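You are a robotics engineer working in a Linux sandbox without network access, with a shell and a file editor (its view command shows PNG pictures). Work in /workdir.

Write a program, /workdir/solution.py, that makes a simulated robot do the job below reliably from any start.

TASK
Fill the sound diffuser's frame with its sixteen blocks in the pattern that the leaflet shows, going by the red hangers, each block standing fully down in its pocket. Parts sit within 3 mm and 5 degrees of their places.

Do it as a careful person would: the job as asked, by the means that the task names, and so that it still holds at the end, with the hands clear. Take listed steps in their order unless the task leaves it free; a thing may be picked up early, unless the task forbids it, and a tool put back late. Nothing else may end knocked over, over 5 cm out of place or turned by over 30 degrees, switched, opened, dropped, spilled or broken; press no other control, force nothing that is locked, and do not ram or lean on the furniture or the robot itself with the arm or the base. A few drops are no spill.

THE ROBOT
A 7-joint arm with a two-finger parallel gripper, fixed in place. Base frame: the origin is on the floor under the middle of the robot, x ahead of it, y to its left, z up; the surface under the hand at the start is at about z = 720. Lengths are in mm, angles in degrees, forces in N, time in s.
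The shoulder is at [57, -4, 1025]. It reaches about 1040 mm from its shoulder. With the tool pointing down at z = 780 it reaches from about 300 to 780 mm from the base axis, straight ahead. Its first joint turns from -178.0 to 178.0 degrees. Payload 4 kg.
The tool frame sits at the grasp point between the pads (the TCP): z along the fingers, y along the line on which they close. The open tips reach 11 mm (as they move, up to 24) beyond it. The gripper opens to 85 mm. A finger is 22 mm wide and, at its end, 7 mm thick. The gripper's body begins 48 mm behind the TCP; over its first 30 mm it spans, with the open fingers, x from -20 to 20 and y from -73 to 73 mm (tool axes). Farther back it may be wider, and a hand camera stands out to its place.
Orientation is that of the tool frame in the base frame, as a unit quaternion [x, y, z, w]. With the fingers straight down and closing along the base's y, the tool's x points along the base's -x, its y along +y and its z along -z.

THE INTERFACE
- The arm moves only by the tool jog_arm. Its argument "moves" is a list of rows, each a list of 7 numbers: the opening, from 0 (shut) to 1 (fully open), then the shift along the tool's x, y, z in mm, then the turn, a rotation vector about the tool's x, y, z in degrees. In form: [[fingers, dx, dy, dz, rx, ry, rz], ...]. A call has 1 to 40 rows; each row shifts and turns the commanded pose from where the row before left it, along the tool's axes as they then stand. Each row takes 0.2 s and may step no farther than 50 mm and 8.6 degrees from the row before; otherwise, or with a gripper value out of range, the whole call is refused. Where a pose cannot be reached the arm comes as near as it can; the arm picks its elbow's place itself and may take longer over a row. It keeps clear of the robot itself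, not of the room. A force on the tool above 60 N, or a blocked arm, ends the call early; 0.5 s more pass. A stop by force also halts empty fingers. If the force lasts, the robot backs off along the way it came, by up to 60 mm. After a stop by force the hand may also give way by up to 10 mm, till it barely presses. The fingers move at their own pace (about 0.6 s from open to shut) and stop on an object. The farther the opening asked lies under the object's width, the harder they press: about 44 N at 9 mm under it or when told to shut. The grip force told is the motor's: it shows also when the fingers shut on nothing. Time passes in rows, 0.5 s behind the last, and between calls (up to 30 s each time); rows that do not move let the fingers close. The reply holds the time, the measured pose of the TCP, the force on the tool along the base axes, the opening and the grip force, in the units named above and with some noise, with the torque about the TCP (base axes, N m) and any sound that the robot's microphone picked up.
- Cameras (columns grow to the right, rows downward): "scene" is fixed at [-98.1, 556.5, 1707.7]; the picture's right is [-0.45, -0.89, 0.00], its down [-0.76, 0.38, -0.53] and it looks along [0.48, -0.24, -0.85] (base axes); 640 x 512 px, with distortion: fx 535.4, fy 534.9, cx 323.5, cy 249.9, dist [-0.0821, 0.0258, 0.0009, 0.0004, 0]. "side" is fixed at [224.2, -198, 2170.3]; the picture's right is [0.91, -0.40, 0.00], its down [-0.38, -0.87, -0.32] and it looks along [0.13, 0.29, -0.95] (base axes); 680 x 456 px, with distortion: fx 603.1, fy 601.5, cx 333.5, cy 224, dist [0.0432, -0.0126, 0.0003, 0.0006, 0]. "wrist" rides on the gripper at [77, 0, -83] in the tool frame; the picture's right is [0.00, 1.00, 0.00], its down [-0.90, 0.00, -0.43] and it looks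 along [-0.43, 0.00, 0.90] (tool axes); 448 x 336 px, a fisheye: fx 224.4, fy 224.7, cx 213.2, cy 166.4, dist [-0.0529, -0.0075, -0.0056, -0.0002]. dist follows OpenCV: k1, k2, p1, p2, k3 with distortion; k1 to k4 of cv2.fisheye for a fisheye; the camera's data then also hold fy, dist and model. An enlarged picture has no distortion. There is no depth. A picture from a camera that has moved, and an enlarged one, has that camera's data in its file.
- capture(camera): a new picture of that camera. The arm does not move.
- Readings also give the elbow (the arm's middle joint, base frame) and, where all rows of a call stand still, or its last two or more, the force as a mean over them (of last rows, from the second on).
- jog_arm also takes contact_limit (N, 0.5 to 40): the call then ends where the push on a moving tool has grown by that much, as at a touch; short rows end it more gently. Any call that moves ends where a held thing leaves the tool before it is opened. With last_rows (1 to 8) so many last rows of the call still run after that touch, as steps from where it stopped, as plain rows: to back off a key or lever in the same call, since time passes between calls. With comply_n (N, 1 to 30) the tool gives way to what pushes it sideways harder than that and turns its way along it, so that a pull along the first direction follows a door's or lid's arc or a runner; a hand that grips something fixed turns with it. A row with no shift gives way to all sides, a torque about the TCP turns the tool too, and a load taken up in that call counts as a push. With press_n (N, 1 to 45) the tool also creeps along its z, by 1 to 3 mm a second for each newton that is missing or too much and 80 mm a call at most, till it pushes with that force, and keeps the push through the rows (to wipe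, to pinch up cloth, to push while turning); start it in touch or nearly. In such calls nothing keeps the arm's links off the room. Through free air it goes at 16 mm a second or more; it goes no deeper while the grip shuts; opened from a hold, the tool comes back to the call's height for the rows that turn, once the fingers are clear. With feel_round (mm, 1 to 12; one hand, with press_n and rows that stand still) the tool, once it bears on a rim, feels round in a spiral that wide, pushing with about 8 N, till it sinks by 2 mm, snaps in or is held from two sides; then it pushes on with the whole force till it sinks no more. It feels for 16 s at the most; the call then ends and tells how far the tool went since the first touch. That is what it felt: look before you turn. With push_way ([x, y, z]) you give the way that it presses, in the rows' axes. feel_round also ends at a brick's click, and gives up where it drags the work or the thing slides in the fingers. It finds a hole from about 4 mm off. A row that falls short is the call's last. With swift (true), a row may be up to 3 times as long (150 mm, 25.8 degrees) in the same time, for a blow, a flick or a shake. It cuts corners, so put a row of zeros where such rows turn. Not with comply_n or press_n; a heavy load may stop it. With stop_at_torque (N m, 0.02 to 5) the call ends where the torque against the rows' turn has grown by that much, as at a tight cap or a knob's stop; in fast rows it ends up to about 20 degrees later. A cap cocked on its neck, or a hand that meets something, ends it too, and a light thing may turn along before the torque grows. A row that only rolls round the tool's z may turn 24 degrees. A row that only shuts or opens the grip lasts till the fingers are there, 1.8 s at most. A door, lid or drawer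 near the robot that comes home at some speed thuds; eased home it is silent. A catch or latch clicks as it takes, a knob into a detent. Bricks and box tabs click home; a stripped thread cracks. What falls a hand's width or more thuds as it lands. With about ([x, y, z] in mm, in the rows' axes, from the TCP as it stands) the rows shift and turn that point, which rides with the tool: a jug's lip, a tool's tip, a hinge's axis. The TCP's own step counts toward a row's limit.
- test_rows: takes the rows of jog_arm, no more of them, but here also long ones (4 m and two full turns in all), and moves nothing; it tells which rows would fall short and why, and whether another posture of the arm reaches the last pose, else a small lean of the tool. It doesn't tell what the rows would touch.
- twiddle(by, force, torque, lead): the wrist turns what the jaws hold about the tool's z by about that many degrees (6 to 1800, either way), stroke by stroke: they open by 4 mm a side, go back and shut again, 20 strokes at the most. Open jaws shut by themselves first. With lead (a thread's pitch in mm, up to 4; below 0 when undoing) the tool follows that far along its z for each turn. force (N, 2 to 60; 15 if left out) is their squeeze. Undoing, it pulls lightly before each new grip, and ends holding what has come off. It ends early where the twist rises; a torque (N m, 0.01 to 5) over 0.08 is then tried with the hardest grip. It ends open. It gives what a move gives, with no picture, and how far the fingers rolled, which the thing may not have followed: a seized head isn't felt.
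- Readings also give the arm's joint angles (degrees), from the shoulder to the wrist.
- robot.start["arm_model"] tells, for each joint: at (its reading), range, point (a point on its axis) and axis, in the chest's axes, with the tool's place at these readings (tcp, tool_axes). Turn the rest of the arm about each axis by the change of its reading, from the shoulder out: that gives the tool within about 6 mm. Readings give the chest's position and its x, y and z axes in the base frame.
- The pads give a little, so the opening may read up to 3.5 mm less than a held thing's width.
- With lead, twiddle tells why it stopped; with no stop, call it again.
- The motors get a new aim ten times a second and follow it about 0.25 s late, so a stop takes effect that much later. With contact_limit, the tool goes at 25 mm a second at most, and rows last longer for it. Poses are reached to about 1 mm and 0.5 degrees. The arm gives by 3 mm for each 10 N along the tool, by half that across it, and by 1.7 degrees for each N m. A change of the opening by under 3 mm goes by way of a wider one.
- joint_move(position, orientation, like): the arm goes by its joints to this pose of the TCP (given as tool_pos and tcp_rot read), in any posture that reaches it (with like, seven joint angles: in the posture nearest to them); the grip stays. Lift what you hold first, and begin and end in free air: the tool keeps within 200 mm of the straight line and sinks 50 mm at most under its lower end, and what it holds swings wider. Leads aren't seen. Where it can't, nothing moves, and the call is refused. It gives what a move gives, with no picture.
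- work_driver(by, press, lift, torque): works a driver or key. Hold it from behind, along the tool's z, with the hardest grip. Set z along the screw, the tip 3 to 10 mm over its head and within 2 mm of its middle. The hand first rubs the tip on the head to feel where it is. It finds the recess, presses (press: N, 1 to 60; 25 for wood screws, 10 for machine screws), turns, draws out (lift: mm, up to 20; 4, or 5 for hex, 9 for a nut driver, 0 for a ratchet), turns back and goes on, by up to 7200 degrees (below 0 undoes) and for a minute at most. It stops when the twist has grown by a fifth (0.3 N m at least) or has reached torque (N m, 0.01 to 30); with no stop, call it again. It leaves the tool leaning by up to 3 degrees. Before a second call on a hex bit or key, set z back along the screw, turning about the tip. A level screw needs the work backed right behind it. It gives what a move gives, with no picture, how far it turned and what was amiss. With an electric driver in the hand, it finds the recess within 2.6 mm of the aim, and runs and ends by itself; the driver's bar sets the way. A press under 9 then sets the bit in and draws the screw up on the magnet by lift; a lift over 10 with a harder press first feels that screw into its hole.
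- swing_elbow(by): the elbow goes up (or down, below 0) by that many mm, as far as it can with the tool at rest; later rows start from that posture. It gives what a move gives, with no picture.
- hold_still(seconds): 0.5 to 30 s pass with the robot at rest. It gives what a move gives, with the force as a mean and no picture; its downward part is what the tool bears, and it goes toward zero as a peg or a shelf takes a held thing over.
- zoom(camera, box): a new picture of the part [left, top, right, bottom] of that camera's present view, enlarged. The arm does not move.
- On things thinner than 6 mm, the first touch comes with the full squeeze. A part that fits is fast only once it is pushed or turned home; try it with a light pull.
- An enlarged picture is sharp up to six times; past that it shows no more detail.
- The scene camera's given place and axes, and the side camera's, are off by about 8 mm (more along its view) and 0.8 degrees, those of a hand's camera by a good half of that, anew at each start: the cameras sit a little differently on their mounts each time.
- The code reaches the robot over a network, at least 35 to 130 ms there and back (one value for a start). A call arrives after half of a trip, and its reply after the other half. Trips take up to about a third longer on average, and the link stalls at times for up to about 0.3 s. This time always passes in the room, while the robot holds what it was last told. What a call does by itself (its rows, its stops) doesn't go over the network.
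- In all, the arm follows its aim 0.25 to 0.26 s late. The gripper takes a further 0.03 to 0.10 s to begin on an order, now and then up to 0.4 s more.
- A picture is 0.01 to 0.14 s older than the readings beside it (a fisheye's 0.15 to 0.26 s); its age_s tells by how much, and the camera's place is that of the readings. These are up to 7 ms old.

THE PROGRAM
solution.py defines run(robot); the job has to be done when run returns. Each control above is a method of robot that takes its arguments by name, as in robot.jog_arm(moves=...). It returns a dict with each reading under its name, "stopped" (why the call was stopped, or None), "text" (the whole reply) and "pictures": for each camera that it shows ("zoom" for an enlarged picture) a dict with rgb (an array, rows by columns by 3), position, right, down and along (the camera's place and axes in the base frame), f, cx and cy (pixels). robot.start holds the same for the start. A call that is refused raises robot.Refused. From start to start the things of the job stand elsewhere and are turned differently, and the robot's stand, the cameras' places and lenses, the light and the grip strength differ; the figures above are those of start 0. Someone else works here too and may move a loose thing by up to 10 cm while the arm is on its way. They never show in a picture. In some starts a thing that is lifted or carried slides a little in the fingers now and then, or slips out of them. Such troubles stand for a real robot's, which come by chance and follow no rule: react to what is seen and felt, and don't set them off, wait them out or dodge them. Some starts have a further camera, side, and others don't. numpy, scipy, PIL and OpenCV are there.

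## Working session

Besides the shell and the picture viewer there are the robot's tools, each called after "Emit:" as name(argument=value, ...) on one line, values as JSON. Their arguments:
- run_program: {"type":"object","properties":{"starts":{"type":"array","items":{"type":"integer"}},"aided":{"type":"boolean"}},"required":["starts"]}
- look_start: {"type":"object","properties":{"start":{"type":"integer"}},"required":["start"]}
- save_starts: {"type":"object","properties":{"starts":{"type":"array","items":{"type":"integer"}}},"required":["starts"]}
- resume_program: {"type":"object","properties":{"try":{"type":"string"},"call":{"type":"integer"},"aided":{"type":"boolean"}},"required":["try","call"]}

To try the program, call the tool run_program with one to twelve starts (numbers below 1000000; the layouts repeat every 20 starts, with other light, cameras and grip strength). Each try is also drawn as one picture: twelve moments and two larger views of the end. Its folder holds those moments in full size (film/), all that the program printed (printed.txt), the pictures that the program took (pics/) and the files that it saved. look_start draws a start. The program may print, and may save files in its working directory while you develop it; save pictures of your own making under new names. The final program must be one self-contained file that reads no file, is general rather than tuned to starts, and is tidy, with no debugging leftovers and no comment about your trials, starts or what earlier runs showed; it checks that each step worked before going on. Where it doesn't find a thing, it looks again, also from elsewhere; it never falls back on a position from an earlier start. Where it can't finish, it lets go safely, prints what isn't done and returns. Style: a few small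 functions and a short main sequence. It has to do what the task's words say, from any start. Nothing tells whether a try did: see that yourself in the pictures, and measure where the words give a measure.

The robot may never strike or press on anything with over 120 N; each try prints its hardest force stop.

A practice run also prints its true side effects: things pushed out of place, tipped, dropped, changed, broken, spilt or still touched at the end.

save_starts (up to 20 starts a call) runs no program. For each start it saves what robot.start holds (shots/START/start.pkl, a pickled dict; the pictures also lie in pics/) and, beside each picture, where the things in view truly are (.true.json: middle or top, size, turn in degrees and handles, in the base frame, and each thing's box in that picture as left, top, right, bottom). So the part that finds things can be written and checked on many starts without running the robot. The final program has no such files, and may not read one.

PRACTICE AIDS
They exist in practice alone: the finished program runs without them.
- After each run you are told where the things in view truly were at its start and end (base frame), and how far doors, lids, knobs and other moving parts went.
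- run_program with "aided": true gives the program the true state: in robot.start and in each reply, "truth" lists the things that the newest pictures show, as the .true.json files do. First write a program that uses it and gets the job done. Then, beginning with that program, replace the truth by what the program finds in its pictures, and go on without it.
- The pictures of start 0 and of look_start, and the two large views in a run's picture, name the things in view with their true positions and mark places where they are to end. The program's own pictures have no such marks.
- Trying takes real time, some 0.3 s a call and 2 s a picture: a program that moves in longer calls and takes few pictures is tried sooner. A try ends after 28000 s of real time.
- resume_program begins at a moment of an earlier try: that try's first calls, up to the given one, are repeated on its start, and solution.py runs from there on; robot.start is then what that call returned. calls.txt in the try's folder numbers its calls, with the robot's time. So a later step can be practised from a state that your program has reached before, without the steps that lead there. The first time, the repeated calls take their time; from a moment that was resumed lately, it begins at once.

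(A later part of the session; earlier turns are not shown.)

```bash
cd /workdir; ls; diff -r src src_v6; cat build.py
```

```text
a.txt
armdev.py
b.txt
base.py
build.py
cal0.pkl
cal13_.pkl
cal14_.pkl
cal15_.pkl
cal19_.pkl
cal1_.pkl
cal2_.pkl
cal5_.pkl
chk.py
chk2.py
col.py
collect1.py
collect2.py
ds.py
e1.py
e2.py
e3.py
e4.py
e5.py
e6.py
e7.py
e8.py
e9.py
ed.py
fin.py
heldset.pkl
lg.sh
lint.py
meas1.py
meas2.py
mont.py
mount.pkl
o1.txt
o1a.txt
o2.txt
o2a.txt
old
pics
rp.py
runs
shots
slips.py
solution.py
solution_v012.py
src
src_v1
src_v2
src_v3
src_v4
src_v5
src_v6
start0
t1.py
t10.py
t11.py
t12.py
t13.py
t14.py
t15.py
t2.py
t20.py
t21.py
t22.py
t23.py
t24.py
t25.py
t26.py
t3.py
t30.py
t31.py
t32.py
t33.py
t34.py
t35.py
t36.py
t37.py
t38.py
t39.py
t4.py
t40.py
t41.py
t42.py
t43.py
t44.py
t45.py
t46.py
t47.py
t48.py
t49.py
t5.py
t50.py
t51.py
t52.py
t53.py
t54.py
t6.py
t7.py
t8.py
t9.py
world1.pkl
world13.pkl
world14.pkl
world15.pkl
world19.pkl
world2.pkl
world5.pkl
diff -r src/c_hand.py src_v6/c_hand.py
84,85c84,85
<     def can_follow(self, path, least_ease):
<         return self.ease(path).min() > least_ease and abs(np.diff(self.postures(path), axis=0)).max(initial=0) < 45
---
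>     def can_follow(self, path):
>         return self.ease(path).min() > 0 and abs(np.diff(self.postures(path), axis=0)).max(initial=0) < 45
123c123
<         level, strain = self.line(start, goal, 25), min(self.ease(start[None])[0] - 1, 0)
---
>         level = self.line(start, goal, 25)
129,130c129,130
<             if all(self.can_follow(path, ease) and clearances(path, parts, obstacles).min() >= needed
<                    for path, ease, needed in zip(legs, (strain, strain, 0), (room[0], room.min(), room[1]))):
---
>             if all(self.can_follow(path) and clearances(path, parts, obstacles).min() >= needed
>                    for path, needed in zip(legs, (room[0], room.min(), room[1]))):
diff -r src/e_find.py src_v6/e_find.py
208,214c208,213
<     for T in (laid_flat(box.at(free.T), 8, 4.5), laid_flat(box, 8, 4.5)):
<         if T is not None:
<             up = abs(upper_side(T))
<             flat = align(views, parts, T, np.r_[3 - 3 * up, 5 * up], reaches[1:], others)
<             if flat.support > free.support - 0.06:
<                 return flat
<     return free
---
>     T = laid_flat(box.at(free.T), 8, 4.5)
>     if T is None:
>         return free
>     up = abs(upper_side(T))
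>     flat = align(views, parts, T, np.r_[3 - 3 * up, 5 * up], reaches[1:], others)
>     return flat if flat.support > free.support - 0.06 else free
diff -r src/g_job.py src_v6/g_job.py
73d72
<         arm.straighten(self.bearing)
225c224
<     slides = [pose(downhill * slide) for slide in range(0, 40, 5)]
---
>     slides = [pose(downhill * slide) for slide in (0, 5, 10, 15)]
393a393
>     look_at_held(bench)
403,405c403,404
<     """Go high over a free spot, lower the held block however it hangs till it touches, and let go."""
<     arm, length = bench.arm, 2 * bench.arm.held.half.max()
<     arm.held = Box(pose(Z * PAD), np.array([length, WIDTH / 2, length]))
---
>     """Go over a free spot, lower the held block as it hangs till it touches, and let go."""
>     arm = bench.arm
423,426c422
<             if attempt < 4 and arm.held.kind and look_at_held(bench):
<                 put_back(bench)
<             else:
<                 lower_as_held(bench)
---
>             (put_back if attempt < 4 else lower_as_held)(bench)
import glob,sys
dev=len(sys.argv)<2
src=''.join(open(f).read().rstrip('\n')+'\n\n\n' for f in sorted(glob.glob('src/[a-z]_*.py' if dev else 'src/[a-y]_*.py'))).rstrip('\n')+'\n'
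if not dev: src=''.join(l for l in src.splitlines(True) if '# DEV' not in l)
open('solution.py','w').write(src); compile(src,'solution.py','exec'); print(len(src.splitlines()),'lines')
```

```bash
cd /workdir; python build.py final; python lint.py; awk 'length>120' solution.py; cat src/a_geom.py src/b_view.py src/c_hand.py
```

```text
1564 lines
unused top ['run']
find_blocks 30 lines
146 functions
"""Fill the sound diffuser's frame with its sixteen blocks, as the leaflet's plan shows.

Lengths are in mm, angles in degrees; a pose is a 4x4 matrix in the base frame.
"""
import itertools
from collections import Counter
from dataclasses import dataclass, replace

import cv2
import numpy as np
from numpy.linalg import inv, norm
from scipy.ndimage import maximum_filter1d
from scipy.optimize import least_squares
from scipy.spatial import cKDTree
from scipy.spatial.transform import Rotation

X, Y, Z = np.eye(3)
QUARTERS = (0, 90, 180, 270)
SIGNS = np.array(list(itertools.product((-1.0, 1.0), repeat=3)))

# The kit. The blocks are listed in the order of the leaflet's steps.
HEIGHT = {"cream": 30.0, "orange": 55.0, "teal": 80.0, "brown": 105.0}
WIDTH, CHAMFER = 40.0, 1.2
FRAME_HALF = np.array([98.0, 98.0, 16.0])
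PITCH, POCKET_DEPTH = 45.0, 12.0
LEAFLET_HALF, LEAFLET_LEAN = np.array([213.0, 155.5, 1.0]), 60.0
PLAN_SCALE, PLAN_MIDDLE = 0.48, np.array([129.0, -87.0, 1.5])
TABLE_Z, BOARD = 720.0, 9.0


class Trouble(Exception):
    """A step did not work out, so the table has to be looked at anew."""


# ---------------------------------------------------------------- geometry

def unit(v):
    return v / np.maximum(norm(v, axis=-1, keepdims=True), 1e-9)


def wrap(angle):
    return (angle + 180) % 360 - 180


def ramp(x, zero, one):
    return np.clip((x - zero) / (one - zero), 0, 1)


def pose(place=(0, 0, 0), turn=(0, 0, 0)):
    """Poses from places and rotation vectors; either may be a stack."""
    place, turn = np.broadcast_arrays(np.asarray(place, float), np.radians(turn))
    T = np.zeros(place.shape[:-1] + (4, 4))
    T[..., :3, :3] = Rotation.from_rotvec(turn.reshape(-1, 3).copy()).as_matrix().reshape(T.shape[:-2] + (3, 3))
    T[..., :3, 3], T[..., 3, 3] = place, 1
    return T


def turned(vector):
    return pose(turn=vector)


def from_axes(x, y, z, place):
    T = pose(place)
    T[:3, :3] = Rotation.from_matrix(np.column_stack([x, y, z])).as_matrix()
    return T


def nudged(T, step):
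    """T shifted by step[:3] and turned about its own origin by step[3:], in base axes."""
    return pose(T[..., :3, 3] + step[..., :3], step[..., 3:]) @ pose(-T[..., :3, 3]) @ T


def apply(T, points):
    return np.asarray(points, float) @ T[:3, :3].T + T[:3, 3]


def grid(xs, ys, step, z):
    """Points on a level plane, as a flat list."""
    x, y = np.meshgrid(np.arange(xs[0], xs[1] + 1e-6, step), np.arange(ys[0], ys[1] + 1e-6, step))
    return np.column_stack([x.ravel(), y.ravel(), np.full(x.size, float(z))])


def turn_of(T):
    return Rotation.from_matrix(T[..., :3, :3]).as_rotvec(degrees=True)


def heading(v):
    return np.degrees(np.arctan2(v[..., 1], v[..., 0]))


def angle_between(a, b):
    return np.degrees(np.arctan2(norm(np.cross(a, b), axis=-1), np.sum(a * b, axis=-1)))


@dataclass(eq=False)
class Box:
    """A cuboid; kind names the colour that it shows."""
    T: np.ndarray
    half: np.ndarray
    kind: str = ""

    @property
    def middle(self):
        return self.T[:3, 3]

    def corners(self, margin=0.0):
        return apply(self.T, SIGNS * (self.half + margin))

    def at(self, T):
        return Box(T, self.half, self.kind)

    def slices(self, count):
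        along = np.eye(3)[self.half.argmax()] * self.half.max()
        return [Box(self.T @ pose(along * ((2 * k + 1) / count - 1)), self.half - along * (1 - 1 / count))
                for k in range(count)]

    def hides(self, eye, points):
        """Whether the box lies between the eye and each of the points."""
        eye, points = apply(inv(self.T), eye), apply(inv(self.T), points)
        way = points - eye + 1e-9
        a, b = (-self.half - eye) / way, (self.half - eye) / way
        enter, leave = np.minimum(a, b).max(-1), np.maximum(a, b).min(-1)
        return (enter < leave) & (enter < 1) & (leave > 0)


def block(kind, T):
    return Box(T, np.array([WIDTH, WIDTH, HEIGHT[kind]]) / 2, kind)


def gaps(A, a, B, b):
    """Lower bounds of the distances between boxes with poses A, B and half sizes a, b."""
    R = A[:, :3, :3].transpose(0, 2, 1) @ B[:, :3, :3]
    t = np.einsum("nji,nj->ni", A[:, :3, :3], B[:, :3, 3] - A[:, :3, 3])
    S, i, j = abs(R), [1, 2, 0], [2, 0, 1]
    faces_a = abs(t) - a - np.einsum("nij,nj->ni", S, b)
    faces_b = abs(np.einsum("nij,ni->nj", R, t)) - b - np.einsum("nij,ni->nj", S, a)
    edges = (abs(t[:, j, None] * R[:, i] - t[:, i, None] * R[:, j]) - a[:, i, None] * S[:, j] - a[:, j, None] * S[:, i]
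             - b[:, None, i] * S[:, :, j] - b[:, None, j] * S[:, :, i])
    edges = np.where(S < 0.999, edges / np.sqrt(np.maximum(1 - R * R, 1e-3)), -np.inf)
    return np.max([faces_a.max(1), faces_b.max(1), edges.max((1, 2))], axis=0)


def clearances(poses, parts, obstacles, enough=40.0):
    """For each pose of a body made of parts, its least distance from the obstacles."""
    least = np.full(len(poses), enough)
    if obstacles:
        A, a = poses[:, None] @ np.array([p.T for p in parts]), np.array([p.half for p in parts])
        B, b = np.array([o.T for o in obstacles]), np.array([o.half for o in obstacles])
        local = np.einsum("oji,npoj->npoi", B[:, :3, :3], A[:, :, None, :3, 3] - B[:, :3, 3])
        rough = norm(np.maximum(abs(local) - b, 0), axis=-1) - norm(a, axis=1)[:, None]
        n, p, o = np.nonzero(rough < enough)
        if len(n):
            np.minimum.at(least, n, gaps(A[n, p], a[p], B[o], b[o]))
    return least


def distance(box, others):
    """The box's least distance from the others; below zero where it reaches into one."""
    return clearances(np.eye(4)[None], [box], others)[0]
# ---------------------------------------------------------------- pictures

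def camera_pose(picture):
    return from_axes(picture["right"], picture["down"], picture["along"], picture["position"])


def sample(image, uv, outside=0):
    """The image's values at the pixel places uv."""
    flat = np.asarray(uv, np.float32).reshape(-1, 2)
    padded = np.pad(flat, ((0, 1024 - len(flat) % 1024), (0, 0))).reshape(-1, 1024, 2)
    values = cv2.remap(image, padded, None, cv2.INTER_LINEAR, borderValue=(outside,) * 3)
    return values.reshape((-1,) + image.shape[2:])[:len(flat)].reshape(uv.shape[:-1] + image.shape[2:])


def tints(rgb):
    """The logarithms of red and of blue against green, and of green itself."""
    log = np.log(rgb + 4)
    return log[..., 0] - log[..., 1], log[..., 2] - log[..., 1], log[..., 1]


def smoothed(image, width):
    small = cv2.resize(image, None, fx=0.25, fy=0.25, interpolation=cv2.INTER_AREA)
    return cv2.resize(cv2.GaussianBlur(small, (0, 0), width / 4), image.shape[::-1])


def table_tint(views, bearing):
    """The commonest tint of the bright pixels where the table is expected."""
    points = apply(turned(Z * bearing), grid((380, 850), (-300, 300), 8, TABLE_Z))
    red, blue, light = tints(np.vstack([sample(v.rgb, v.project(points)) for v in views]))
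    tint = np.column_stack([red, blue])[(light > np.percentile(light, 90) - 0.7) & (red < 0.15)]
    tries = tint[::len(tint) // 200 + 1]
    near = norm(tint - tries[:, None], axis=-1) < 0.03
    return tint[near[near.sum(1).argmax()]].mean(0).astype(np.float32)


def colour_maps(rgb, tint, focal):
    """How much each pixel looks like each material, going by its colour against the table's."""
    red, blue, light = tints(rgb)
    red, blue = red - tint[0], blue - tint[1]
    plain = (np.hypot(red, blue) < 0.04) & (light > np.percentile(light, 80) - 0.9)
    level = np.median(light[plain]) if plain.sum() > 300 else np.percentile(light, 70)
    light = light - level
    for width, brightest in ((0.35 * focal, 0.5), (0.09 * focal, 0.2)):
        weight = (plain & (light > -0.5) & (light < brightest)).astype(np.float32)
        light = light - smoothed(weight * light, width) / (smoothed(weight, width) + 0.03)
    rosy = red + 0.4 * blue + 0.07 * ramp(light, -0.8, -1.4)
    table = ramp(np.hypot(red, blue), 0.075, 0.045) * ramp(light, 0.28, 0.18) * ramp(light, -1.3, -1.0)
    orange = ramp(red + 0.18 * light, 0.31, 0.37) * ramp(blue, -0.10, -0.16)
    brown = (ramp(rosy, 0.19, 0.23) * ramp(rosy, 0.52, 0.44) * ramp(light, 0.15, 0.0) * ramp(red, 0.1, 0.15)
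             * (1 - orange))
    teal = ramp(red + 0.5 * blue, -0.07, -0.13) * ramp(red, 0.08, 0.02) * ramp(abs(blue + 0.08), 0.38, 0.28)
    cream = ((1 - table) * (1 - teal) * ramp(red - blue, 0.32, 0.25) * ramp(red, 0.18, 0.15)
             * ramp(light, -0.1, 0.05))
    wood = ramp(red - blue, 0.14, 0.2) * ramp(red, 0.1, 0.14) * ramp(rosy, 0.24, 0.2) * (1 - cream) * (1 - orange)
    hanger = ramp(rosy, 0.42, 0.5) * ramp(blue, -0.22, -0.14)
    return dict(table=table, cream=cream, orange=orange, teal=teal, brown=brown, wood=wood, hanger=hanger,
                light=light)


class View:
    """A picture with its camera; hand holds the boxes of the gripper that were in the way."""

    def __init__(self, picture, camera=None, hand=()):
        self.rgb = cv2.GaussianBlur(picture["rgb"].astype(np.float32), (0, 0), 0.6)
        self.size = np.array(self.rgb.shape[1::-1])
        self.stated = self.T = camera_pose(picture) if camera is None else camera
        self.focal = np.array([picture["f"], picture.get("fy", picture["f"])])
        self.centre = np.array([picture["cx"], picture["cy"]])
        self.model, self.dist = picture.get("model"), picture.get("dist")
        self.hand, self.maps, self.clear = list(hand), {}, None

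    @property
    def eye(self):
        return self.T[:3, 3]

    def project(self, points):
        local = (points - self.eye) @ self.T[:3, :3]
        side, depth, k = local[..., :2], local[..., 2], self.dist
        off = np.sqrt(np.einsum("...i,...i", side, side)) + 1e-9
        if self.model == "fisheye":
            r = np.minimum(np.arctan2(off, depth), 1.35)
            r = r * np.polyval([k[3], k[2], k[1], k[0], 1], r * r)
        else:
            r = off / np.maximum(depth, 1e-3)
            if self.model:
                r = r * np.polyval([k[4], k[1], k[0], 1], np.minimum(r * r, 1.5))
        return side * (r / off)[..., None] * self.focal + self.centre

    def outline(self, boxes, margin=0.0):
        """The mask of the pixels that the boxes cover."""
        mask = np.zeros(self.rgb.shape[:2], np.uint8)
        for box in boxes:
            corners = box.corners(margin)
            points = np.vstack([corners, (corners[:, None] + corners).reshape(-1, 3) / 2])
            points = points[(points - self.eye) @ self.T[:3, 2] > 5]
            if len(points) > 2:
                uv = np.clip(self.project(points), -5000, 5000)
                cv2.fillConvexPoly(mask, cv2.convexHull(uv.round().astype(np.int32)), 1)
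        return mask.astype(np.float32)

    def develop(self, tint, mount_error=np.eye(4)):
        """Correct the camera's pose, and tell the materials and the pixels that show the room."""
        self.T = self.stated @ mount_error
        self.maps = colour_maps(self.rgb, tint, min(self.focal[0], 600))
        self.clear = 1 - self.outline([piece for box in self.hand for piece in box.slices(4)], 2.0)
        if self.model == "fisheye":
            rows, columns = np.indices(self.clear.shape)
            self.clear *= np.hypot(columns - self.centre[0], rows - self.centre[1]) < 0.98 * self.focal[0]
        return self

    def sees(self, points):
        return sample(self.clear, self.project(points)) > 0.99


# ---------------------------------------------------------------- the hand and the arm

FULL_OPENING, RELEASE = 85.0, 49.0
PAD = 11.5  # how far beyond the TCP the pads' middles lie when they hold a block
TOUCH, PUSH = 4.0, 10.0  # N
SURVEY_Z = TABLE_Z + 340
TRAVEL_Z = TABLE_Z + 2 * FRAME_HALF[2] + max(HEIGHT.values()) + 10  # the empty hand keeps above this
CARRY_Z = TABLE_Z + 45  # a block is carried this low where nothing is in its way
DOWN = turned(X * 180)


def tip_reach(opening):
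    return float(np.interp(opening, [0, 40, 50, 65, 85], [24.0, 22.5, 20.7, 17.5, 11.0]))


def span(x, y, z):
    low, high = np.sort([x, y, z], axis=1).T
    return Box(pose((low + high) / 2), (high - low) / 2)


def finger_boxes(opening):
    """The two fingers, then their links and the palm, in the tool frame."""
    pad, tip = opening / 2, tip_reach(opening)
    layers = [(11, pad, pad + 7.5, tip - 8, tip), (12, pad, pad + 16, tip - 36, tip - 6),
              (15, pad, pad + 32, tip - 56, tip - 34), (20, 16, min(pad + 40, 74), -115, tip - 54)]
    return [span((-x, x), (side * inner, side * outer), z) for x, inner, outer, *z in layers
            for side in (-1, 1)] + [span((-20, 20), (-16, 16), (-115, -48))]


def hand_boxes(opening):
    """The fingers, the wrist and the cameras, in the tool frame."""
    return finger_boxes(opening) + [span((-40, 40), (-45, 45), (-150, -72)), span((-47, 47), (-47, 47), (-360, -150)),
                                    span((40, 102), (-18, 18), (-135, -72)), span((40, 88), (-52, 52), (-205, -140)),
                                    span((-60, -35), (-22, 22), (-140, -78))]


def lowest(poses, parts):
    """For each pose of a body made of parts, the height of its lowest point."""
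    corners = np.vstack([part.corners() for part in parts])
    return (poses[:, 2, :3] @ corners.T).min(1) + poses[:, 2, 3]


class Arm:
    """The arm, its fingers' opening, the block in them (in the tool frame), and the poses that led to trouble."""

    def __init__(self, robot):
        self.robot, self.reading, self.opening, self.held = robot, robot.start, FULL_OPENING, None
        model = robot.start["arm_model"]
        joints = np.vstack([model["point"], model["tcp"]]) + robot.start["chest position"]
        self.shoulder = np.array([*joints[0, :2], joints[1, 2]])
        self.links = norm(np.diff(joints[1::2], axis=0), axis=1)
        self.spoilt = []
        self.mount = inv(self.tool) @ camera_pose(robot.start["pictures"]["wrist"])

    @property
    def tool(self):
        T = pose(self.reading["tool_pos"])
        T[:3, :3] = Rotation.from_quat(self.reading["tcp_rot"]).as_matrix()
        return T

    @property
    def body(self):
        return hand_boxes(WIDTH) + [self.held] if self.held else hand_boxes(self.opening)

    def wrists(self, poses):
        return poses[:, :3, 3] - self.links[2] * poses[:, :3, 2] - self.shoulder

    def postures(self, poses):
        """The joint angles that give the poses with the elbow up."""
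        upper, fore, wrist = self.links[0], self.links[1], self.wrists(poses)
        swing = np.arctan2(wrist[:, 1], wrist[:, 0])
        bend = np.arccos(np.clip((np.sum(wrist ** 2, 1) - upper ** 2 - fore ** 2) / (2 * upper * fore), -1, 1))
        lift = (np.arctan2(norm(wrist[:, :2], axis=1), wrist[:, 2])
                - np.arctan2(fore * np.sin(bend), upper + fore * np.cos(bend)))
        M = Rotation.from_euler("ZY", np.column_stack([swing, lift + bend])).inv().as_matrix() @ poses[:, :3, :3]
        return np.degrees(np.column_stack([swing, lift, 0 * bend, bend, -np.arctan2(M[:, 1, 2], M[:, 0, 2]),
                                           np.arccos(M[:, 2, 2]), np.arctan2(M[:, 2, 1], M[:, 2, 0])]))

    def ease(self, poses):
        """How many degrees each pose keeps from the joints' limits and from singular postures."""
        q = abs(self.postures(poses)).T
        return np.min([q[3] - 14, 143 - q[3], 150 - q[4], q[5] - 10, 114 - q[5], 165 - q[6]], axis=0)

    def can_follow(self, path, least_ease):
        return self.ease(path).min() > least_ease and abs(np.diff(self.postures(path), axis=0)).max(initial=0) < 45

    def line(self, start, goal, stride=40.0):
        """The poses from start to goal; the hand turns the way that keeps its last joint in range."""
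        ends = []
        for T in (start, goal):
            lean = unit(np.cross(-Z, T[:3, 2])) * angle_between(-Z, T[:3, 2])
            bearing = heading(self.wrists(T[None])[0])
            ends.append([*T[:3, 3], *lean, bearing + wrap(heading((turned(-lean) @ T)[:3, 0]) - bearing)])
        way = np.subtract(*ends)
        count = int(max(norm(way[:3]) / stride, (norm(way[3:6]) + abs(way[6])) / 8)) + 2
        steps = np.linspace(*ends, count)
        return pose(steps[:, :3], steps[:, 3:6]) @ turned(np.outer(steps[:, 6], Z)) @ DOWN

    def within_reach(self, poses):
        """The poses, drawn in towards the shoulder where they are too far."""
        wrist = self.wrists(poses)
        reach = np.sqrt(np.maximum((0.988 * self.links[:2].sum()) ** 2 - wrist[:, 2] ** 2, 0))
        return pose(unit(wrist * [1, 1, 0]) * np.minimum(reach - norm(wrist[:, :2], axis=1), 0)[:, None]) @ poses

    def aloft(self, T, parts, height=TRAVEL_Z):
        """The pose raised till the parts are above the height, and drawn in if that is out of reach."""
        return self.within_reach(pose(Z * max(height - lowest(T[None], parts)[0], 0))[None] @ T)[0]

    def skim(self, path, parts, obstacles):
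        """The path at the least heights at which the parts pass well clear of the obstacles."""
        own = lowest(path, parts)
        floor = np.maximum(own, TRAVEL_Z)
        if parts[-1].kind:
            floor = np.maximum(np.r_[own[0], 0 * own[1:-1], own[-1]], CARRY_Z)
        lifts = np.arange(0, 135, 12)
        tries = self.within_reach((pose((floor + lifts[:, None] - own)[..., None] * Z) @ path).reshape(-1, 4, 4))
        heights = floor + lifts[clearances(tries, parts, obstacles, 22.0).reshape(len(lifts), -1).argmax(0)]
        return self.within_reach(pose(np.outer(maximum_filter1d(heights, 5) - own, Z)) @ path)

    def route(self, start, goal, parts, obstacles):
        """A clear way up, across and down, as three paths; None if there is none."""
        room = np.minimum(clearances(np.array([start, goal]), parts, obstacles) - 1.5, 12)
        level, strain = self.line(start, goal, 25), min(self.ease(start[None])[0] - 1, 0)
        inward = -unit((level[:, :3, 3] - self.shoulder) * [1, 1, 0])
        swell = np.sin(np.linspace(0, np.pi, len(level)))[:, None]
        for bow in (0, 70, -70, 140, 220):
            across = self.skim(pose(swell * bow * inward) @ level, parts, obstacles)
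            legs = self.line(start, across[0], 20), across, self.line(across[-1], goal, 20)
            if all(self.can_follow(path, ease) and clearances(path, parts, obstacles).min() >= needed
                   for path, ease, needed in zip(legs, (strain, strain, 0), (room[0], room.min(), room[1]))):
                return legs
        return None

    def follow(self, path, touch=None):
        """Run through the poses. With touch (N), stop at a contact. Returns whether the arm arrived."""
        rows, guard = [], {"contact_limit": touch} if touch else {}
        slack = 8 + 0.02 * norm(path[-1, :3, 3] - self.tool[:3, 3])
        for step in inv(np.concatenate([[self.tool], path[:-1]])) @ path:
            count = int(max(norm(step[:3, 3]) / 48, norm(turn_of(step)) / 8.4)) + 1
            rows += [[*step[:3, 3] / count, *turn_of(step) / count]] * count
        rows = np.insert(rows + [[0] * 6] * 2, 0, 0 if self.held else self.opening / FULL_OPENING, axis=1)
        for first in range(0, len(rows), 40):
            self.reading = self.robot.jog_arm(moves=rows[first:first + 40].tolist(), **guard)
            if self.reading["stopped"]:
                break
        if self.held and self.reading["gripper_width"] < 25:
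            self.held = None
            raise Trouble("a block has slipped out of the fingers")
        miss = inv(path[-1]) @ self.tool
        return not self.reading["stopped"] and norm(miss[:3, 3]) < slack and norm(turn_of(miss)) < 4

    def move(self, *paths, touch=None):
        if not self.follow(np.concatenate(paths), touch):
            raise Trouble("the arm was stopped on its way" if self.reading["stopped"] else "the arm fell short")

    def settle(self, goal, touch=None):
        """Go straight to the goal, and make up for what the arm misses it by."""
        for _ in range(3):
            miss = inv(goal) @ self.tool
            if norm(miss[:3, 3]) < 0.7 and norm(turn_of(miss)) < 0.3:
                break
            self.move(self.line(self.tool, goal)[1:], touch=touch)

    def feel_to(self, goal, touch):
        """Go slowly and straight towards the goal; returns how far short of it the tool was stopped."""
        self.follow(self.line(self.tool, goal, 10)[1:], touch)
        return norm(self.tool[:3, 3] - goal[:3, 3])

    def set_fingers(self, opening):
        """Open the fingers to this width, or shut them with 0; returns the width that they reach."""
        self.held, self.opening = None, opening
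        self.reading = self.robot.jog_arm(moves=[[opening / FULL_OPENING] + [0] * 6] * 4)
        return self.reading["gripper_width"]

    def swing_to(self, goal):
        """Go to the goal by the joints, elbow up, and come to rest; returns whether there was a way."""
        try:
            self.robot.joint_move(
                position=goal[:3, 3].tolist(), orientation=Rotation.from_matrix(goal[:3, :3]).as_quat().tolist(),
                like=self.postures(goal[None])[0].tolist())
        except self.robot.Refused:
            return False
        self.reading = self.robot.hold_still(seconds=0.6)
        return True

    def station(self, radius, tilt, bearing):
        """A pose high over the table, with the camera outwards."""
        return pose(self.shoulder * [1, 1, 0], Z * bearing) @ pose((radius, 0, SURVEY_Z), -Y * tilt) @ DOWN

    def unfold(self, bearing):
        """Rise, and take the elbow-up posture high over the table at this bearing."""
        self.follow(self.line(self.tool, self.aloft(self.tool, self.body, SURVEY_Z - 10)))
        if not any(self.swing_to(self.station(radius, 20, bearing + aside))
                   for radius in (420, 500) for aside in (-40, -10, 20, 50)):
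            raise Trouble("the arm finds no way out of its posture")

    def straighten(self, bearing):
        """Bring the elbow back up if it has strayed."""
        joints, wanted = self.reading["joint angles"], self.postures(self.tool[None])[0]
        if abs(joints[0] - wanted[0]) > 70 or abs(wanted[6]) > 165:
            self.unfold(bearing)
        elif abs(joints[2]) > 25:
            self.reading = self.robot.swing_elbow(by=150)
```

```bash
cd /workdir; cat src/g_job.py
```

```text
# ---------------------------------------------------------------- looking

PATIENCE = 6  # setbacks in a row after which a step is given up


class Bench:
    """The arm, its camera, and what is known of the things on the table."""

    def __init__(self, robot):
        self.robot, self.arm = robot, Arm(robot)
        self.lens = View(robot.start["pictures"]["wrist"])
        self.bearing = heading(self.arm.tool[:3, 3])
        self.tint = self.mount_error = self.bare = self.leaflet = self.frame = self.focus = None
        self.plan, self.seated, self.loose = {}, set(), []
        self.surveys, self.setbacks = 0, Counter()

    @property
    def contents(self):
        return [seat(cell, self.plan[cell]) for cell in sorted(self.seated)]

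    @property
    def strays(self):
        """The loose blocks that lie on the frame."""
        over_frame = Box(self.frame @ pose(Z * 100), FRAME_HALF + Z * 84)
        return [box for box in self.loose if distance(box, [over_frame]) < 0]

    @property
    def kinds_left(self):
        return [kind for kind in HEIGHT if self.empty(kind) and self.setbacks[kind] < PATIENCE]

    def obstacles(self, *apart):
        paper = [] if self.leaflet is None else placed(self.leaflet, [SHEET, STAND])
        frame = [] if self.frame is None else placed(self.frame, [Box(np.eye(4), FRAME_HALF)] + self.contents)
        return paper + frame + [box for box in self.loose if box not in apart]

    def seat(self, cell):
        """The cell's block as it is to stand, in the base frame."""
        return placed(self.frame, [seat(cell, self.plan[cell])])[0]

    def empty(self, kind):
        return [cell for cell in CELLS if self.plan.get(cell) == kind and cell not in self.seated]

    def develop(self, views):
        return [view.develop(self.tint, np.eye(4) if self.mount_error is None else self.mount_error) for view in views]

    def picture(self, boxes=(), margin=0.0):
        """A picture of the hand camera, enlarged round the boxes if there are any."""
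        arm = self.arm
        self.lens.T = arm.tool @ arm.mount
        if boxes:
            uv = self.lens.project(np.vstack([box.corners(margin) for box in boxes]))
            part = np.clip([uv.min(0), uv.max(0)], 0, self.lens.size).astype(int)
            picture = self.robot.zoom(camera="wrist", box=part.ravel().tolist())["pictures"]["zoom"]
        else:
            picture = self.robot.capture(camera="wrist")["pictures"]["wrist"]
        view = View(picture, self.lens.T, placed(arm.tool, finger_boxes(arm.reading["gripper_width"])))
        return view if self.tint is None else self.develop([view])[0]

    def travel(self, goal):
        """Go to the goal over the things, feeling the way down; returns False if there is no clear way."""
        arm = self.arm
        route = arm.route(arm.tool, goal, arm.body, self.obstacles())
        if route:
            up, across, down = route
            arm.move(up, across, across[-1:])
            if norm(down[0, :3, 3] - goal[:3, 3]) > 1:
                arm.move(down[1:], touch=TOUCH)
        return route is not None

    def look_at(self, box, yaw, tilt, far, aside=0.0, above=15.0):
        """An enlarged picture of the box, as a list; it is empty if the arm cannot get to such a view."""
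        arm = self.arm
        arm.straighten(self.bearing)
        for farther, turn, lean in itertools.product((0, 50, 110), (0, -25, 25), (0, 20, 40)):
            camera = turned(Z * heading(box.middle - arm.shoulder)) @ turned(-Y * lean) @ turned(Z * (yaw + turn))
            camera = camera @ DOWN @ turned(Y * tilt) @ turned(turn_of(arm.mount))
            sight = (camera @ turned(X * above) @ turned(Y * aside))[:3, 2]
            tool = (pose(box.middle - (far + farther) * sight) @ camera @ inv(arm.mount))[None]
            if (lowest(tool, arm.body) > TRAVEL_Z and clearances(tool, arm.body, self.obstacles()) > 25
                    and self.travel(tool[0])):
                return [self.picture([box], 15)]
        return []


def look_round(bench, box):
    """Enlarged pictures of the box from four sides."""
    stations = [(-130, 0, 290, -20), (-45, -15, 300, 20), (45, 10, 320, -20), (130, -12, 290, 20)]
    if bench.arm.postures(bench.arm.tool[None])[0, 6] < 0:
        stations.reverse()
    return [view for station in stations for view in bench.look_at(box, *station)]


def sweep(bench):
    """Wide pictures of the whole table, from somewhat other places each time."""
    arm, views, shift = bench.arm, [], (0, 6, -6)[bench.surveys % 3]
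    arm.opening = FULL_OPENING
    if not bench.surveys:
        scene = View(bench.robot.capture(camera="scene")["pictures"]["scene"])
        scene.develop(table_tint([scene], bench.bearing))
        bench.bearing = heading(table_box(bare_table([scene])).middle)
        arm.unfold(bench.bearing)
    bench.surveys += 1
    arm.straighten(bench.bearing)
    for radius, tilt, bearings in ((335, 10, np.linspace(-55, 55, 6)), (570, 20, np.linspace(42, -42, 4))):
        for bearing in bearings:
            goal = arm.station(radius + 3 * abs(shift), tilt, bench.bearing + bearing + shift)
            if not (views and arm.swing_to(goal) or bench.travel(goal)):
                high = arm.aloft(arm.tool, arm.body, SURVEY_Z - 10)
                arm.move(arm.line(arm.tool, high), arm.line(high, goal))
            views.append(bench.picture())
    if bench.mount_error is None:
        bench.tint = table_tint(views, bench.bearing)
    return bench.develop(views)


def locate_frame(bench, views, table):
    """Find the frame, and the first time the camera's error too; returns the close pictures of it."""
    contents = bench.contents
    rough = find_frame(views, table, bench.leaflet, contents)
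    guesses, bench.frame = [] if bench.mount_error is None else [bench.frame], rough
    rise = max([0] + [box.half[2] - POCKET_DEPTH / 2 for box in contents])
    close = look_round(bench, Box(rough @ pose(Z * rise), FRAME_HALF + [10, 10, rise]))
    if len(close) < 3:
        raise Trouble("the frame cannot be seen from enough sides")
    if bench.mount_error is None:
        error, frame = calibrate(close + views, rough)
        bench.frame, bench.mount_error = turn_to_hangers(close, frame), error
        note('calibrated', error[:3, 3].round(1), turn_of(error).round(2), bench.frame[:3, 3].round(1), turn_of(bench.frame).round(2))  # DEV
        bench.develop(views)
        return bench.develop(close)
    guesses += [rough @ pose(shift) for shift in (0 * X, 10 * X, -10 * X, 10 * Y, -10 * Y)]
    fit = best_fit(align(close, [RIM] + contents, T, LEVEL * 5, (10, 5, 2.5, 1.5)) for T in guesses)
    note('frame', rough[:3, 3].round(1), turn_of(rough).round(1), fit.T[:3, 3].round(1), turn_of(fit.T).round(1), fit.support)  # DEV
    if fit.support < 0.5:
        raise Trouble("the frame is not found")
    bench.frame = turn_to_hangers(close, fit.T)
    return close


def seen_seated(bench, views, cell):
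    """Whether the pictures show the cell's block fully down in its pocket."""
    box = bench.seat(cell)
    others = [bench.seat(other) for other in bench.seated - {cell}] + placed(bench.frame, [SLAB])
    fit = align(views, [box.at(np.eye(4))], box.T, [1, 1, 2, 0.5, 0.5, 1], (3, 2, 1.5), others)
    off = inv(box.T) @ fit.T
    note('seated?', cell, box.kind, off[:3, 3].round(1), turn_of(off).round(1), round(fit.support, 2), len(views))  # DEV
    return fit.support > 0.6 and abs(off[:3, 3]).max() < 3 and norm(turn_of(off)) < 5


def is_seated(bench, views, cell):
    """Whether the cell's block is fully down; where the pictures leave doubt, more are taken from right above it."""
    if seen_seated(bench, views, cell):
        return True
    above = [view for yaw, tilt, aside in ((-45, 9, 0), (0, -5, 8), (45, -5, -8))
             for view in bench.look_at(bench.seat(cell), yaw, tilt, 290, aside, 25)]
    return len(above) > 1 and seen_seated(bench, above, cell)


def read_leaflet(bench):
    """The plan, if two pictures of it agree."""
    plan, = placed(bench.leaflet, [replace(PLAN, half=PLAN.half + [20, 20, 0])])
    yaw = wrap(heading(bench.leaflet[:3, 1]) - heading(plan.middle)) / 2
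    readings = [read_plan(view, bench.leaflet) for aside in (-15, 15)
                for view in bench.look_at(plan, yaw, 10, 270, aside, 25)]
    if not readings or readings[0] != readings[-1]:
        raise Trouble("the leaflet's plan is not legible")
    note('plan', [''.join(readings[0][c, r][0] for c in range(4)) for r in (3, 2, 1, 0)])  # DEV
    return readings[0]


def locate_blocks(bench, views, table):
    """Find the loose blocks, with closer looks at the place of a mishap and at places that leave doubt."""
    visited, place, bench.focus = [], bench.focus, None
    for _ in range(4):
        if place is not None:
            visited.append(place)
            views = views + look_round(bench, Box(pose([*place[:2], TABLE_Z + 40]), np.array([110.0, 110, 40])))
        bench.loose, doubts = find_blocks(views, table, bench.leaflet, bench.frame, placed(bench.frame, bench.contents))
        place = next((doubt for doubt in doubts if all(norm(doubt[:2] - seen[:2]) > 70 for seen in visited)), None)
        if place is None:
            return


def survey(bench):
    """Find the leaflet, the frame and the blocks, and see which pockets are filled."""
    views = sweep(bench)
    bench.bare = bare_table(views)
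    table = table_box(bench.bare)
    bench.bearing, bench.leaflet = heading(table.middle), find_leaflet(views, table)
    close = locate_frame(bench, views, table)
    bench.plan = bench.plan or read_leaflet(bench)
    bench.seated = {cell for cell in bench.seated if is_seated(bench, close, cell)}
    locate_blocks(bench, views + close, table)
    for box in bench.strays:
        for cell in bench.empty(box.kind):
            if norm(bench.seat(cell).middle - box.middle) < 8 and is_seated(bench, close, cell):
                bench.seated.add(cell)
                bench.loose.remove(box)
    note('survey', len(bench.seated), [(b.kind, *b.middle.round(1).tolist(), round(tilt_of(b.T[None] @ DOWN)[0])) for b in bench.loose])  # DEV


# ---------------------------------------------------------------- handling

def nearby_poses(T, spread, count):
    """T itself, and then poses shifted and turned at random about its own axes."""
    steps = np.random.default_rng(0).normal(size=(count, 6)) * spread
    return [T, *T @ pose(steps[:, :3], steps[:, 3:])]


def look_at_held(bench):
    """Measure how the block sits in the fingers; returns whether the picture shows that.

    The block may have slid downhill; any other change counts against a fit.
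    """
    arm = bench.arm
    view, pads = bench.picture(placed(arm.tool, [arm.held]), 14), arm.tool @ pose(Z * PAD)
    part, downhill = arm.held.at(pose(-Z * PAD) @ arm.held.T), unit(arm.tool[2, :3] * [-1, 0, -1])

    def fit_from(guess):
        fit = align([view], [part], pads @ guess, [3, 0.5, 3, 0.3, 4, 0.3], (4, 2.5, 1.5))
        moved = inv(pads) @ fit.T
        astray = moved[:3, 3] - downhill * max(moved[:3, 3] @ downhill, 0)
        return Fit(moved, fit.support - 0.015 * norm(astray) - 0.01 * norm(turn_of(moved)))

    slides = [pose(downhill * slide) for slide in range(0, 40, 5)]
    best = best_fit(map(fit_from, slides + nearby_poses(slides[1], [4, 0, 5, 0, 12, 0], 40)), 0.95)
    note('held', best.T[:3, 3].round(1), turn_of(best.T).round(1), round(best.support, 2))  # DEV
    if best.support > 0.5:
        arm.held = arm.held.at(pose(Z * PAD) @ best.T @ part.T)
    return best.support > 0.5


def look_again(bench, box):
    """The block's pose as a picture from close by shows it."""
    view, others = bench.picture([box], 14), bench.obstacles(box)
    guesses = nearby_poses(box.T, [2.5, 2.5, 2.5, 5, 5, 5], 10)
    fit = best_fit(fit_edges([view], box.at(T), others, (4, 2.5, 1.5)) for T in guesses)
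    note('take', box.kind, box.middle.round(), (inv(box.T) @ fit.T)[:3, 3].round(1), turn_of(inv(box.T) @ fit.T).round(1), round(fit.support, 2))  # DEV
    if fit.support < 0.5:
        raise Trouble(f"one of the {box.kind} blocks is not where it was seen before")
    return fit.T


def grip(arm, grasp, tool):
    """Feel the way in to the tool pose, shut the fingers, and check that they hold the block by its sides."""
    before = tool @ pose(-Z * 45)
    arm.move(arm.line(arm.tool, before), arm.line(before, tool), touch=TOUCH)
    arm.settle(tool, TOUCH)
    miss = (inv(arm.tool) @ tool)[:3, 3] * [1, 0, 1]
    width = arm.set_fingers(0)
    note('grip', width, 'tilt', tilt_of(tool[None]).round(), grasp.opening, miss.round(1), arm.reading['force'], arm.reading['joint angles'])  # DEV
    if not WIDTH - 5 < width < WIDTH + 4:
        arm.set_fingers(min(max(grasp.opening, width + 10), FULL_OPENING))
        raise Trouble("the fingers did not close on the block's sides")
    arm.held = grasp.held.at(pose(miss) @ grasp.held.T)


def take(bench, grasp):
    """Look at the block from close by, and grip it. Returns False if it lies otherwise than planned for."""
    arm, box = bench.arm, grasp.box
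    arm.opening, bench.focus = grasp.opening, box.middle
    arm.straighten(bench.bearing)
    if not bench.travel(grasp.standoff):
        raise Trouble("there is no clear way to the block")
    planned, box.T = box.T, look_again(bench, box)
    off = inv(planned) @ box.T
    if norm(off[:3, 3]) > 4 or norm(turn_of(off)) > 6:
        return False
    grip(arm, grasp, box.T @ inv(planned) @ grasp.tool)
    bench.loose.remove(box)
    bench.focus = None
    return True


def let_go(arm, opening):
    arm.set_fingers(opening)
    arm.move(arm.line(arm.tool, arm.tool @ pose(-Z * STANDOFF), 15)[1:])


def set_down(bench, goal):
    """Rest the held block on the table as the tool pose goal would; returns whether that spot took it."""
    arm = bench.arm
    rest = goal @ arm.held.T
    if not bench.travel(pose(Z * 25) @ goal):
        return False
    slack = 5 if look_at_held(bench) else 20
    goal = rest @ inv(arm.held.T)
    if lowest(goal[None], hand_boxes(WIDTH)) < TABLE_Z + 1 or arm.ease(goal[None]) < 0:
        return False
    arm.settle(pose(Z * 12) @ goal, TOUCH)
    short = arm.feel_to(pose(-Z * slack) @ goal, TOUCH)
    note('set down', rest[:3, 3].round(), 'tilt', tilt_of(goal[None]).round(), round(short - slack, 1), arm.reading['stopped'], arm.reading['force'], arm.reading['joint angles'])  # DEV
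    if short > 2 * slack and not (look_at_held(bench) and foot(arm.tool @ arm.held.T, arm.held.half) < TABLE_Z + 4):
        bench.bare = bench.bare[norm(bench.bare - rest[:3, 3], axis=1) > 60]
        return False
    bench.loose.append(arm.held.at(rest))
    let_go(arm, 60.0)
    return True


def seat_poses(bench, cells):
    """The ways to stand the held block in one of the cells, as (cell, pose in the frame); best first."""
    arm = bench.arm
    flip = np.eye(4) if upper_end(arm.held)[2] > 0 else DOWN
    ways = [(cell, seat(cell, arm.held.kind).T @ turned(Z * turn) @ flip) for cell in cells for turn in QUARTERS]
    tools = bench.frame @ np.array([T for _, T in ways]) @ inv(arm.held.T)
    room = np.min([clearances(pose(Z * 4) @ tools, hand_boxes(RELEASE), bench.obstacles())]
                  + [clearances(pose(Z * lift) @ tools, arm.body, bench.loose) for lift in (0, 40, 80, 120)], axis=0)
    cost = (awkwardness(arm, tools) + 3 * ramp(room, 12, 0) ** 2 - norm(tools[:, :2, 3], axis=1) / 500
            + [bench.setbacks[cell] for cell, _ in ways])
    return [ways[k] for k in np.argsort(cost) if room[k] > 0 and arm.ease(tools[k:k + 1]) > 0]


def track_frame(bench):
    """Check the frame's pose with a picture from above a pocket."""
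    arm = bench.arm
    parts, sigma = [RIM] + DIVIDERS + bench.contents, LEVEL * [2, 2, 0, 0, 0, 1]
    others = placed(arm.tool, [replace(arm.held, half=arm.held.half + 2)]) + bench.loose
    fit = align([bench.picture()], parts, bench.frame, sigma, (2.5, 1.5), others)
    off = inv(bench.frame) @ fit.T
    note('track', off[:3, 3].round(1), turn_of(off).round(1), round(fit.support, 2))  # DEV
    if fit.support < 0.5 or norm(off[:3, 3]) > 4:
        raise Trouble("the frame is not where it was seen before")
    bench.frame = fit.T


def aim(bench, cells, hover):
    """Bring the held block over one of the cells; returns that cell, and the tool pose that seats the block in it."""
    arm = bench.arm
    for cell, T in seat_poses(bench, cells):
        if bench.travel(pose(Z * hover) @ bench.frame @ T @ inv(arm.held.T)):
            track_frame(bench)
            if not look_at_held(bench):
                raise Trouble("the block is not seen in the fingers")
            goal = bench.frame @ T @ inv(arm.held.T)
            arm.settle(pose(Z * hover) @ goal, TOUCH)
            return cell, goal
    raise Trouble("there is no clear way to a pocket")


def lower_into_pocket(arm, goal):
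    """Feel the way down to the pocket's mouth, then push gently; returns how far above the goal the tool stops."""
    mouth = pose(Z * (POCKET_DEPTH + 5)) @ goal
    if arm.feel_to(mouth, TOUCH) < 3:
        arm.settle(mouth, TOUCH)
        arm.feel_to(pose(-Z * 4) @ goal, PUSH)
    note('insert', (inv(goal) @ arm.tool)[:3, 3].round(1), arm.reading['stopped'], arm.reading['force'], arm.reading['joint angles'])  # DEV
    return arm.tool[2, 3] - goal[2, 3]


def insert(bench, cells):
    """Stand the held block in one of the cells, and check that it is fully down."""
    arm, hover = bench.arm, max([HEIGHT["cream"]] + [HEIGHT[box.kind] for box in bench.contents]) + 15
    for _ in range(4):
        cell, goal = aim(bench, cells, hover)
        height = lower_into_pocket(arm, goal)
        if height < 5:
            break
        bench.setbacks[cell] += 1
        if height > 2 * POCKET_DEPTH:
            bench.focus = goal[:3, 3]
            raise Trouble("something lies in the way of a pocket")
        arm.move(arm.line(arm.tool, pose(Z * (hover - height)) @ arm.tool, 10)[1:])
    else:
        raise Trouble("the block does not go into its pocket")
    bench.seated.add(cell)
    let_go(arm, RELEASE)
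    if not is_seated(bench, [bench.picture([bench.seat(cell)], 10)], cell):
        raise Trouble("the block is not seen fully down in its pocket")


def advance(bench, kind):
    """Seat a block of this kind, or make the move that has to come before that."""
    arm, scene = bench.arm, (bench.loose, bench.obstacles(*bench.loose), bench.bare)
    wanted = sorted((box for box in bench.loose if box.kind == kind), key=lambda box: norm(box.middle[:2]))
    grasp = plan_next(arm, kind, bench.strays, *scene) or plan_next(arm, kind, wanted, *scene)
    if not grasp:
        raise Trouble(f"none of the {kind} blocks can be taken" if wanted else f"not all {kind} blocks are found")
    try:
        if not take(bench, grasp):
            return
        if grasp.goal is None:
            insert(bench, bench.empty(kind))
        elif not set_down(bench, grasp.goal @ grasp.held.T @ inv(arm.held.T)):
            raise Trouble("the block cannot be set down as planned")
    except Trouble:
        arm.spoilt.append(grasp.tool)
        raise


def put_back(bench):
    """Try to set the held block down on a free spot, upright if the hand can do that."""
    arm, obstacles = bench.arm, bench.obstacles()
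    spots = free_spots(arm, bench.bare, obstacles)
    goals = (goal for upward in (upper_end(arm.held), upper_side(arm.tool @ arm.held.T))
             for goal, _ in set_down_poses(arm, arm.held, upward, arm.tool[:3, 3], spots, obstacles)[:10])
    goal = next((goal for goal in goals if arm.route(arm.tool, goal, arm.body, obstacles)), None)
    if goal is not None and not set_down(bench, goal):
        arm.spoilt.append(goal)


def lower_as_held(bench):
    """Go high over a free spot, lower the held block however it hangs till it touches, and let go."""
    arm, length = bench.arm, 2 * bench.arm.held.half.max()
    arm.held = Box(pose(Z * PAD), np.array([length, WIDTH / 2, length]))
    for spot in free_spots(arm, bench.bare, bench.obstacles()):
        if bench.travel(arm.aloft(pose(spot.place, Z * heading(spot.place)) @ DOWN, arm.body)):
            break
    arm.feel_to(pose(Z * (TABLE_Z - arm.tool[2, 3])) @ arm.tool, TOUCH)
    let_go(arm, 60.0)


def free_hand(bench):
    """Set down what the hand holds, and rise clear of everything. Where a block fell is kept for a closer look."""
    arm = bench.arm
    for attempt in range(8):
        try:
            if not arm.held and arm.opening < WIDTH:
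                bench.focus, arm.opening = arm.tool[:3, 3], RELEASE
            arm.move(arm.line(arm.tool, arm.aloft(arm.tool, arm.body), 15), touch=3 * PUSH)
            if not arm.held:
                return
            if attempt < 4 and arm.held.kind and look_at_held(bench):
                put_back(bench)
            else:
                lower_as_held(bench)
        except (Trouble, ValueError, bench.robot.Refused) as trouble:
            print(f"While freeing the hand, {trouble}.")


# ---------------------------------------------------------------- the job

def fill(bench, kind):
    """Seat all the blocks of this kind."""
    for _ in range(30):
        left = len(bench.empty(kind))
        if not left:
            return
        advance(bench, kind)
        if len(bench.empty(kind)) < left:
            bench.setbacks[kind] = 0
    raise Trouble(f"the {kind} blocks are not all seated")


def report(bench):
    missing = [f"{len(bench.empty(kind))} {kind}" for kind in HEIGHT if bench.empty(kind)]
    if bench.setbacks["survey"]:
        print("Not done: the things on the table could not be made out.")
    if missing:
        print(f"Not done: {', '.join(missing)} block(s) are not in their pockets.")
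    elif not bench.setbacks["survey"]:
        print("Done: all sixteen blocks stand in their pockets as the leaflet shows.")


def run(robot):
    bench = Bench(robot)
    while bench.setbacks["survey"] < PATIENCE and bench.surveys < 40:
        step = "survey"
        try:
            survey(bench)
            bench.setbacks[step] = 0
            if not bench.kinds_left:
                break
            for step in bench.kinds_left:
                fill(bench, step)
        except (Trouble, ValueError, robot.Refused) as trouble:
            print(f"Looking again, because {trouble}.")
            bench.setbacks[step] += 1
        free_hand(bench)
    report(bench)
```

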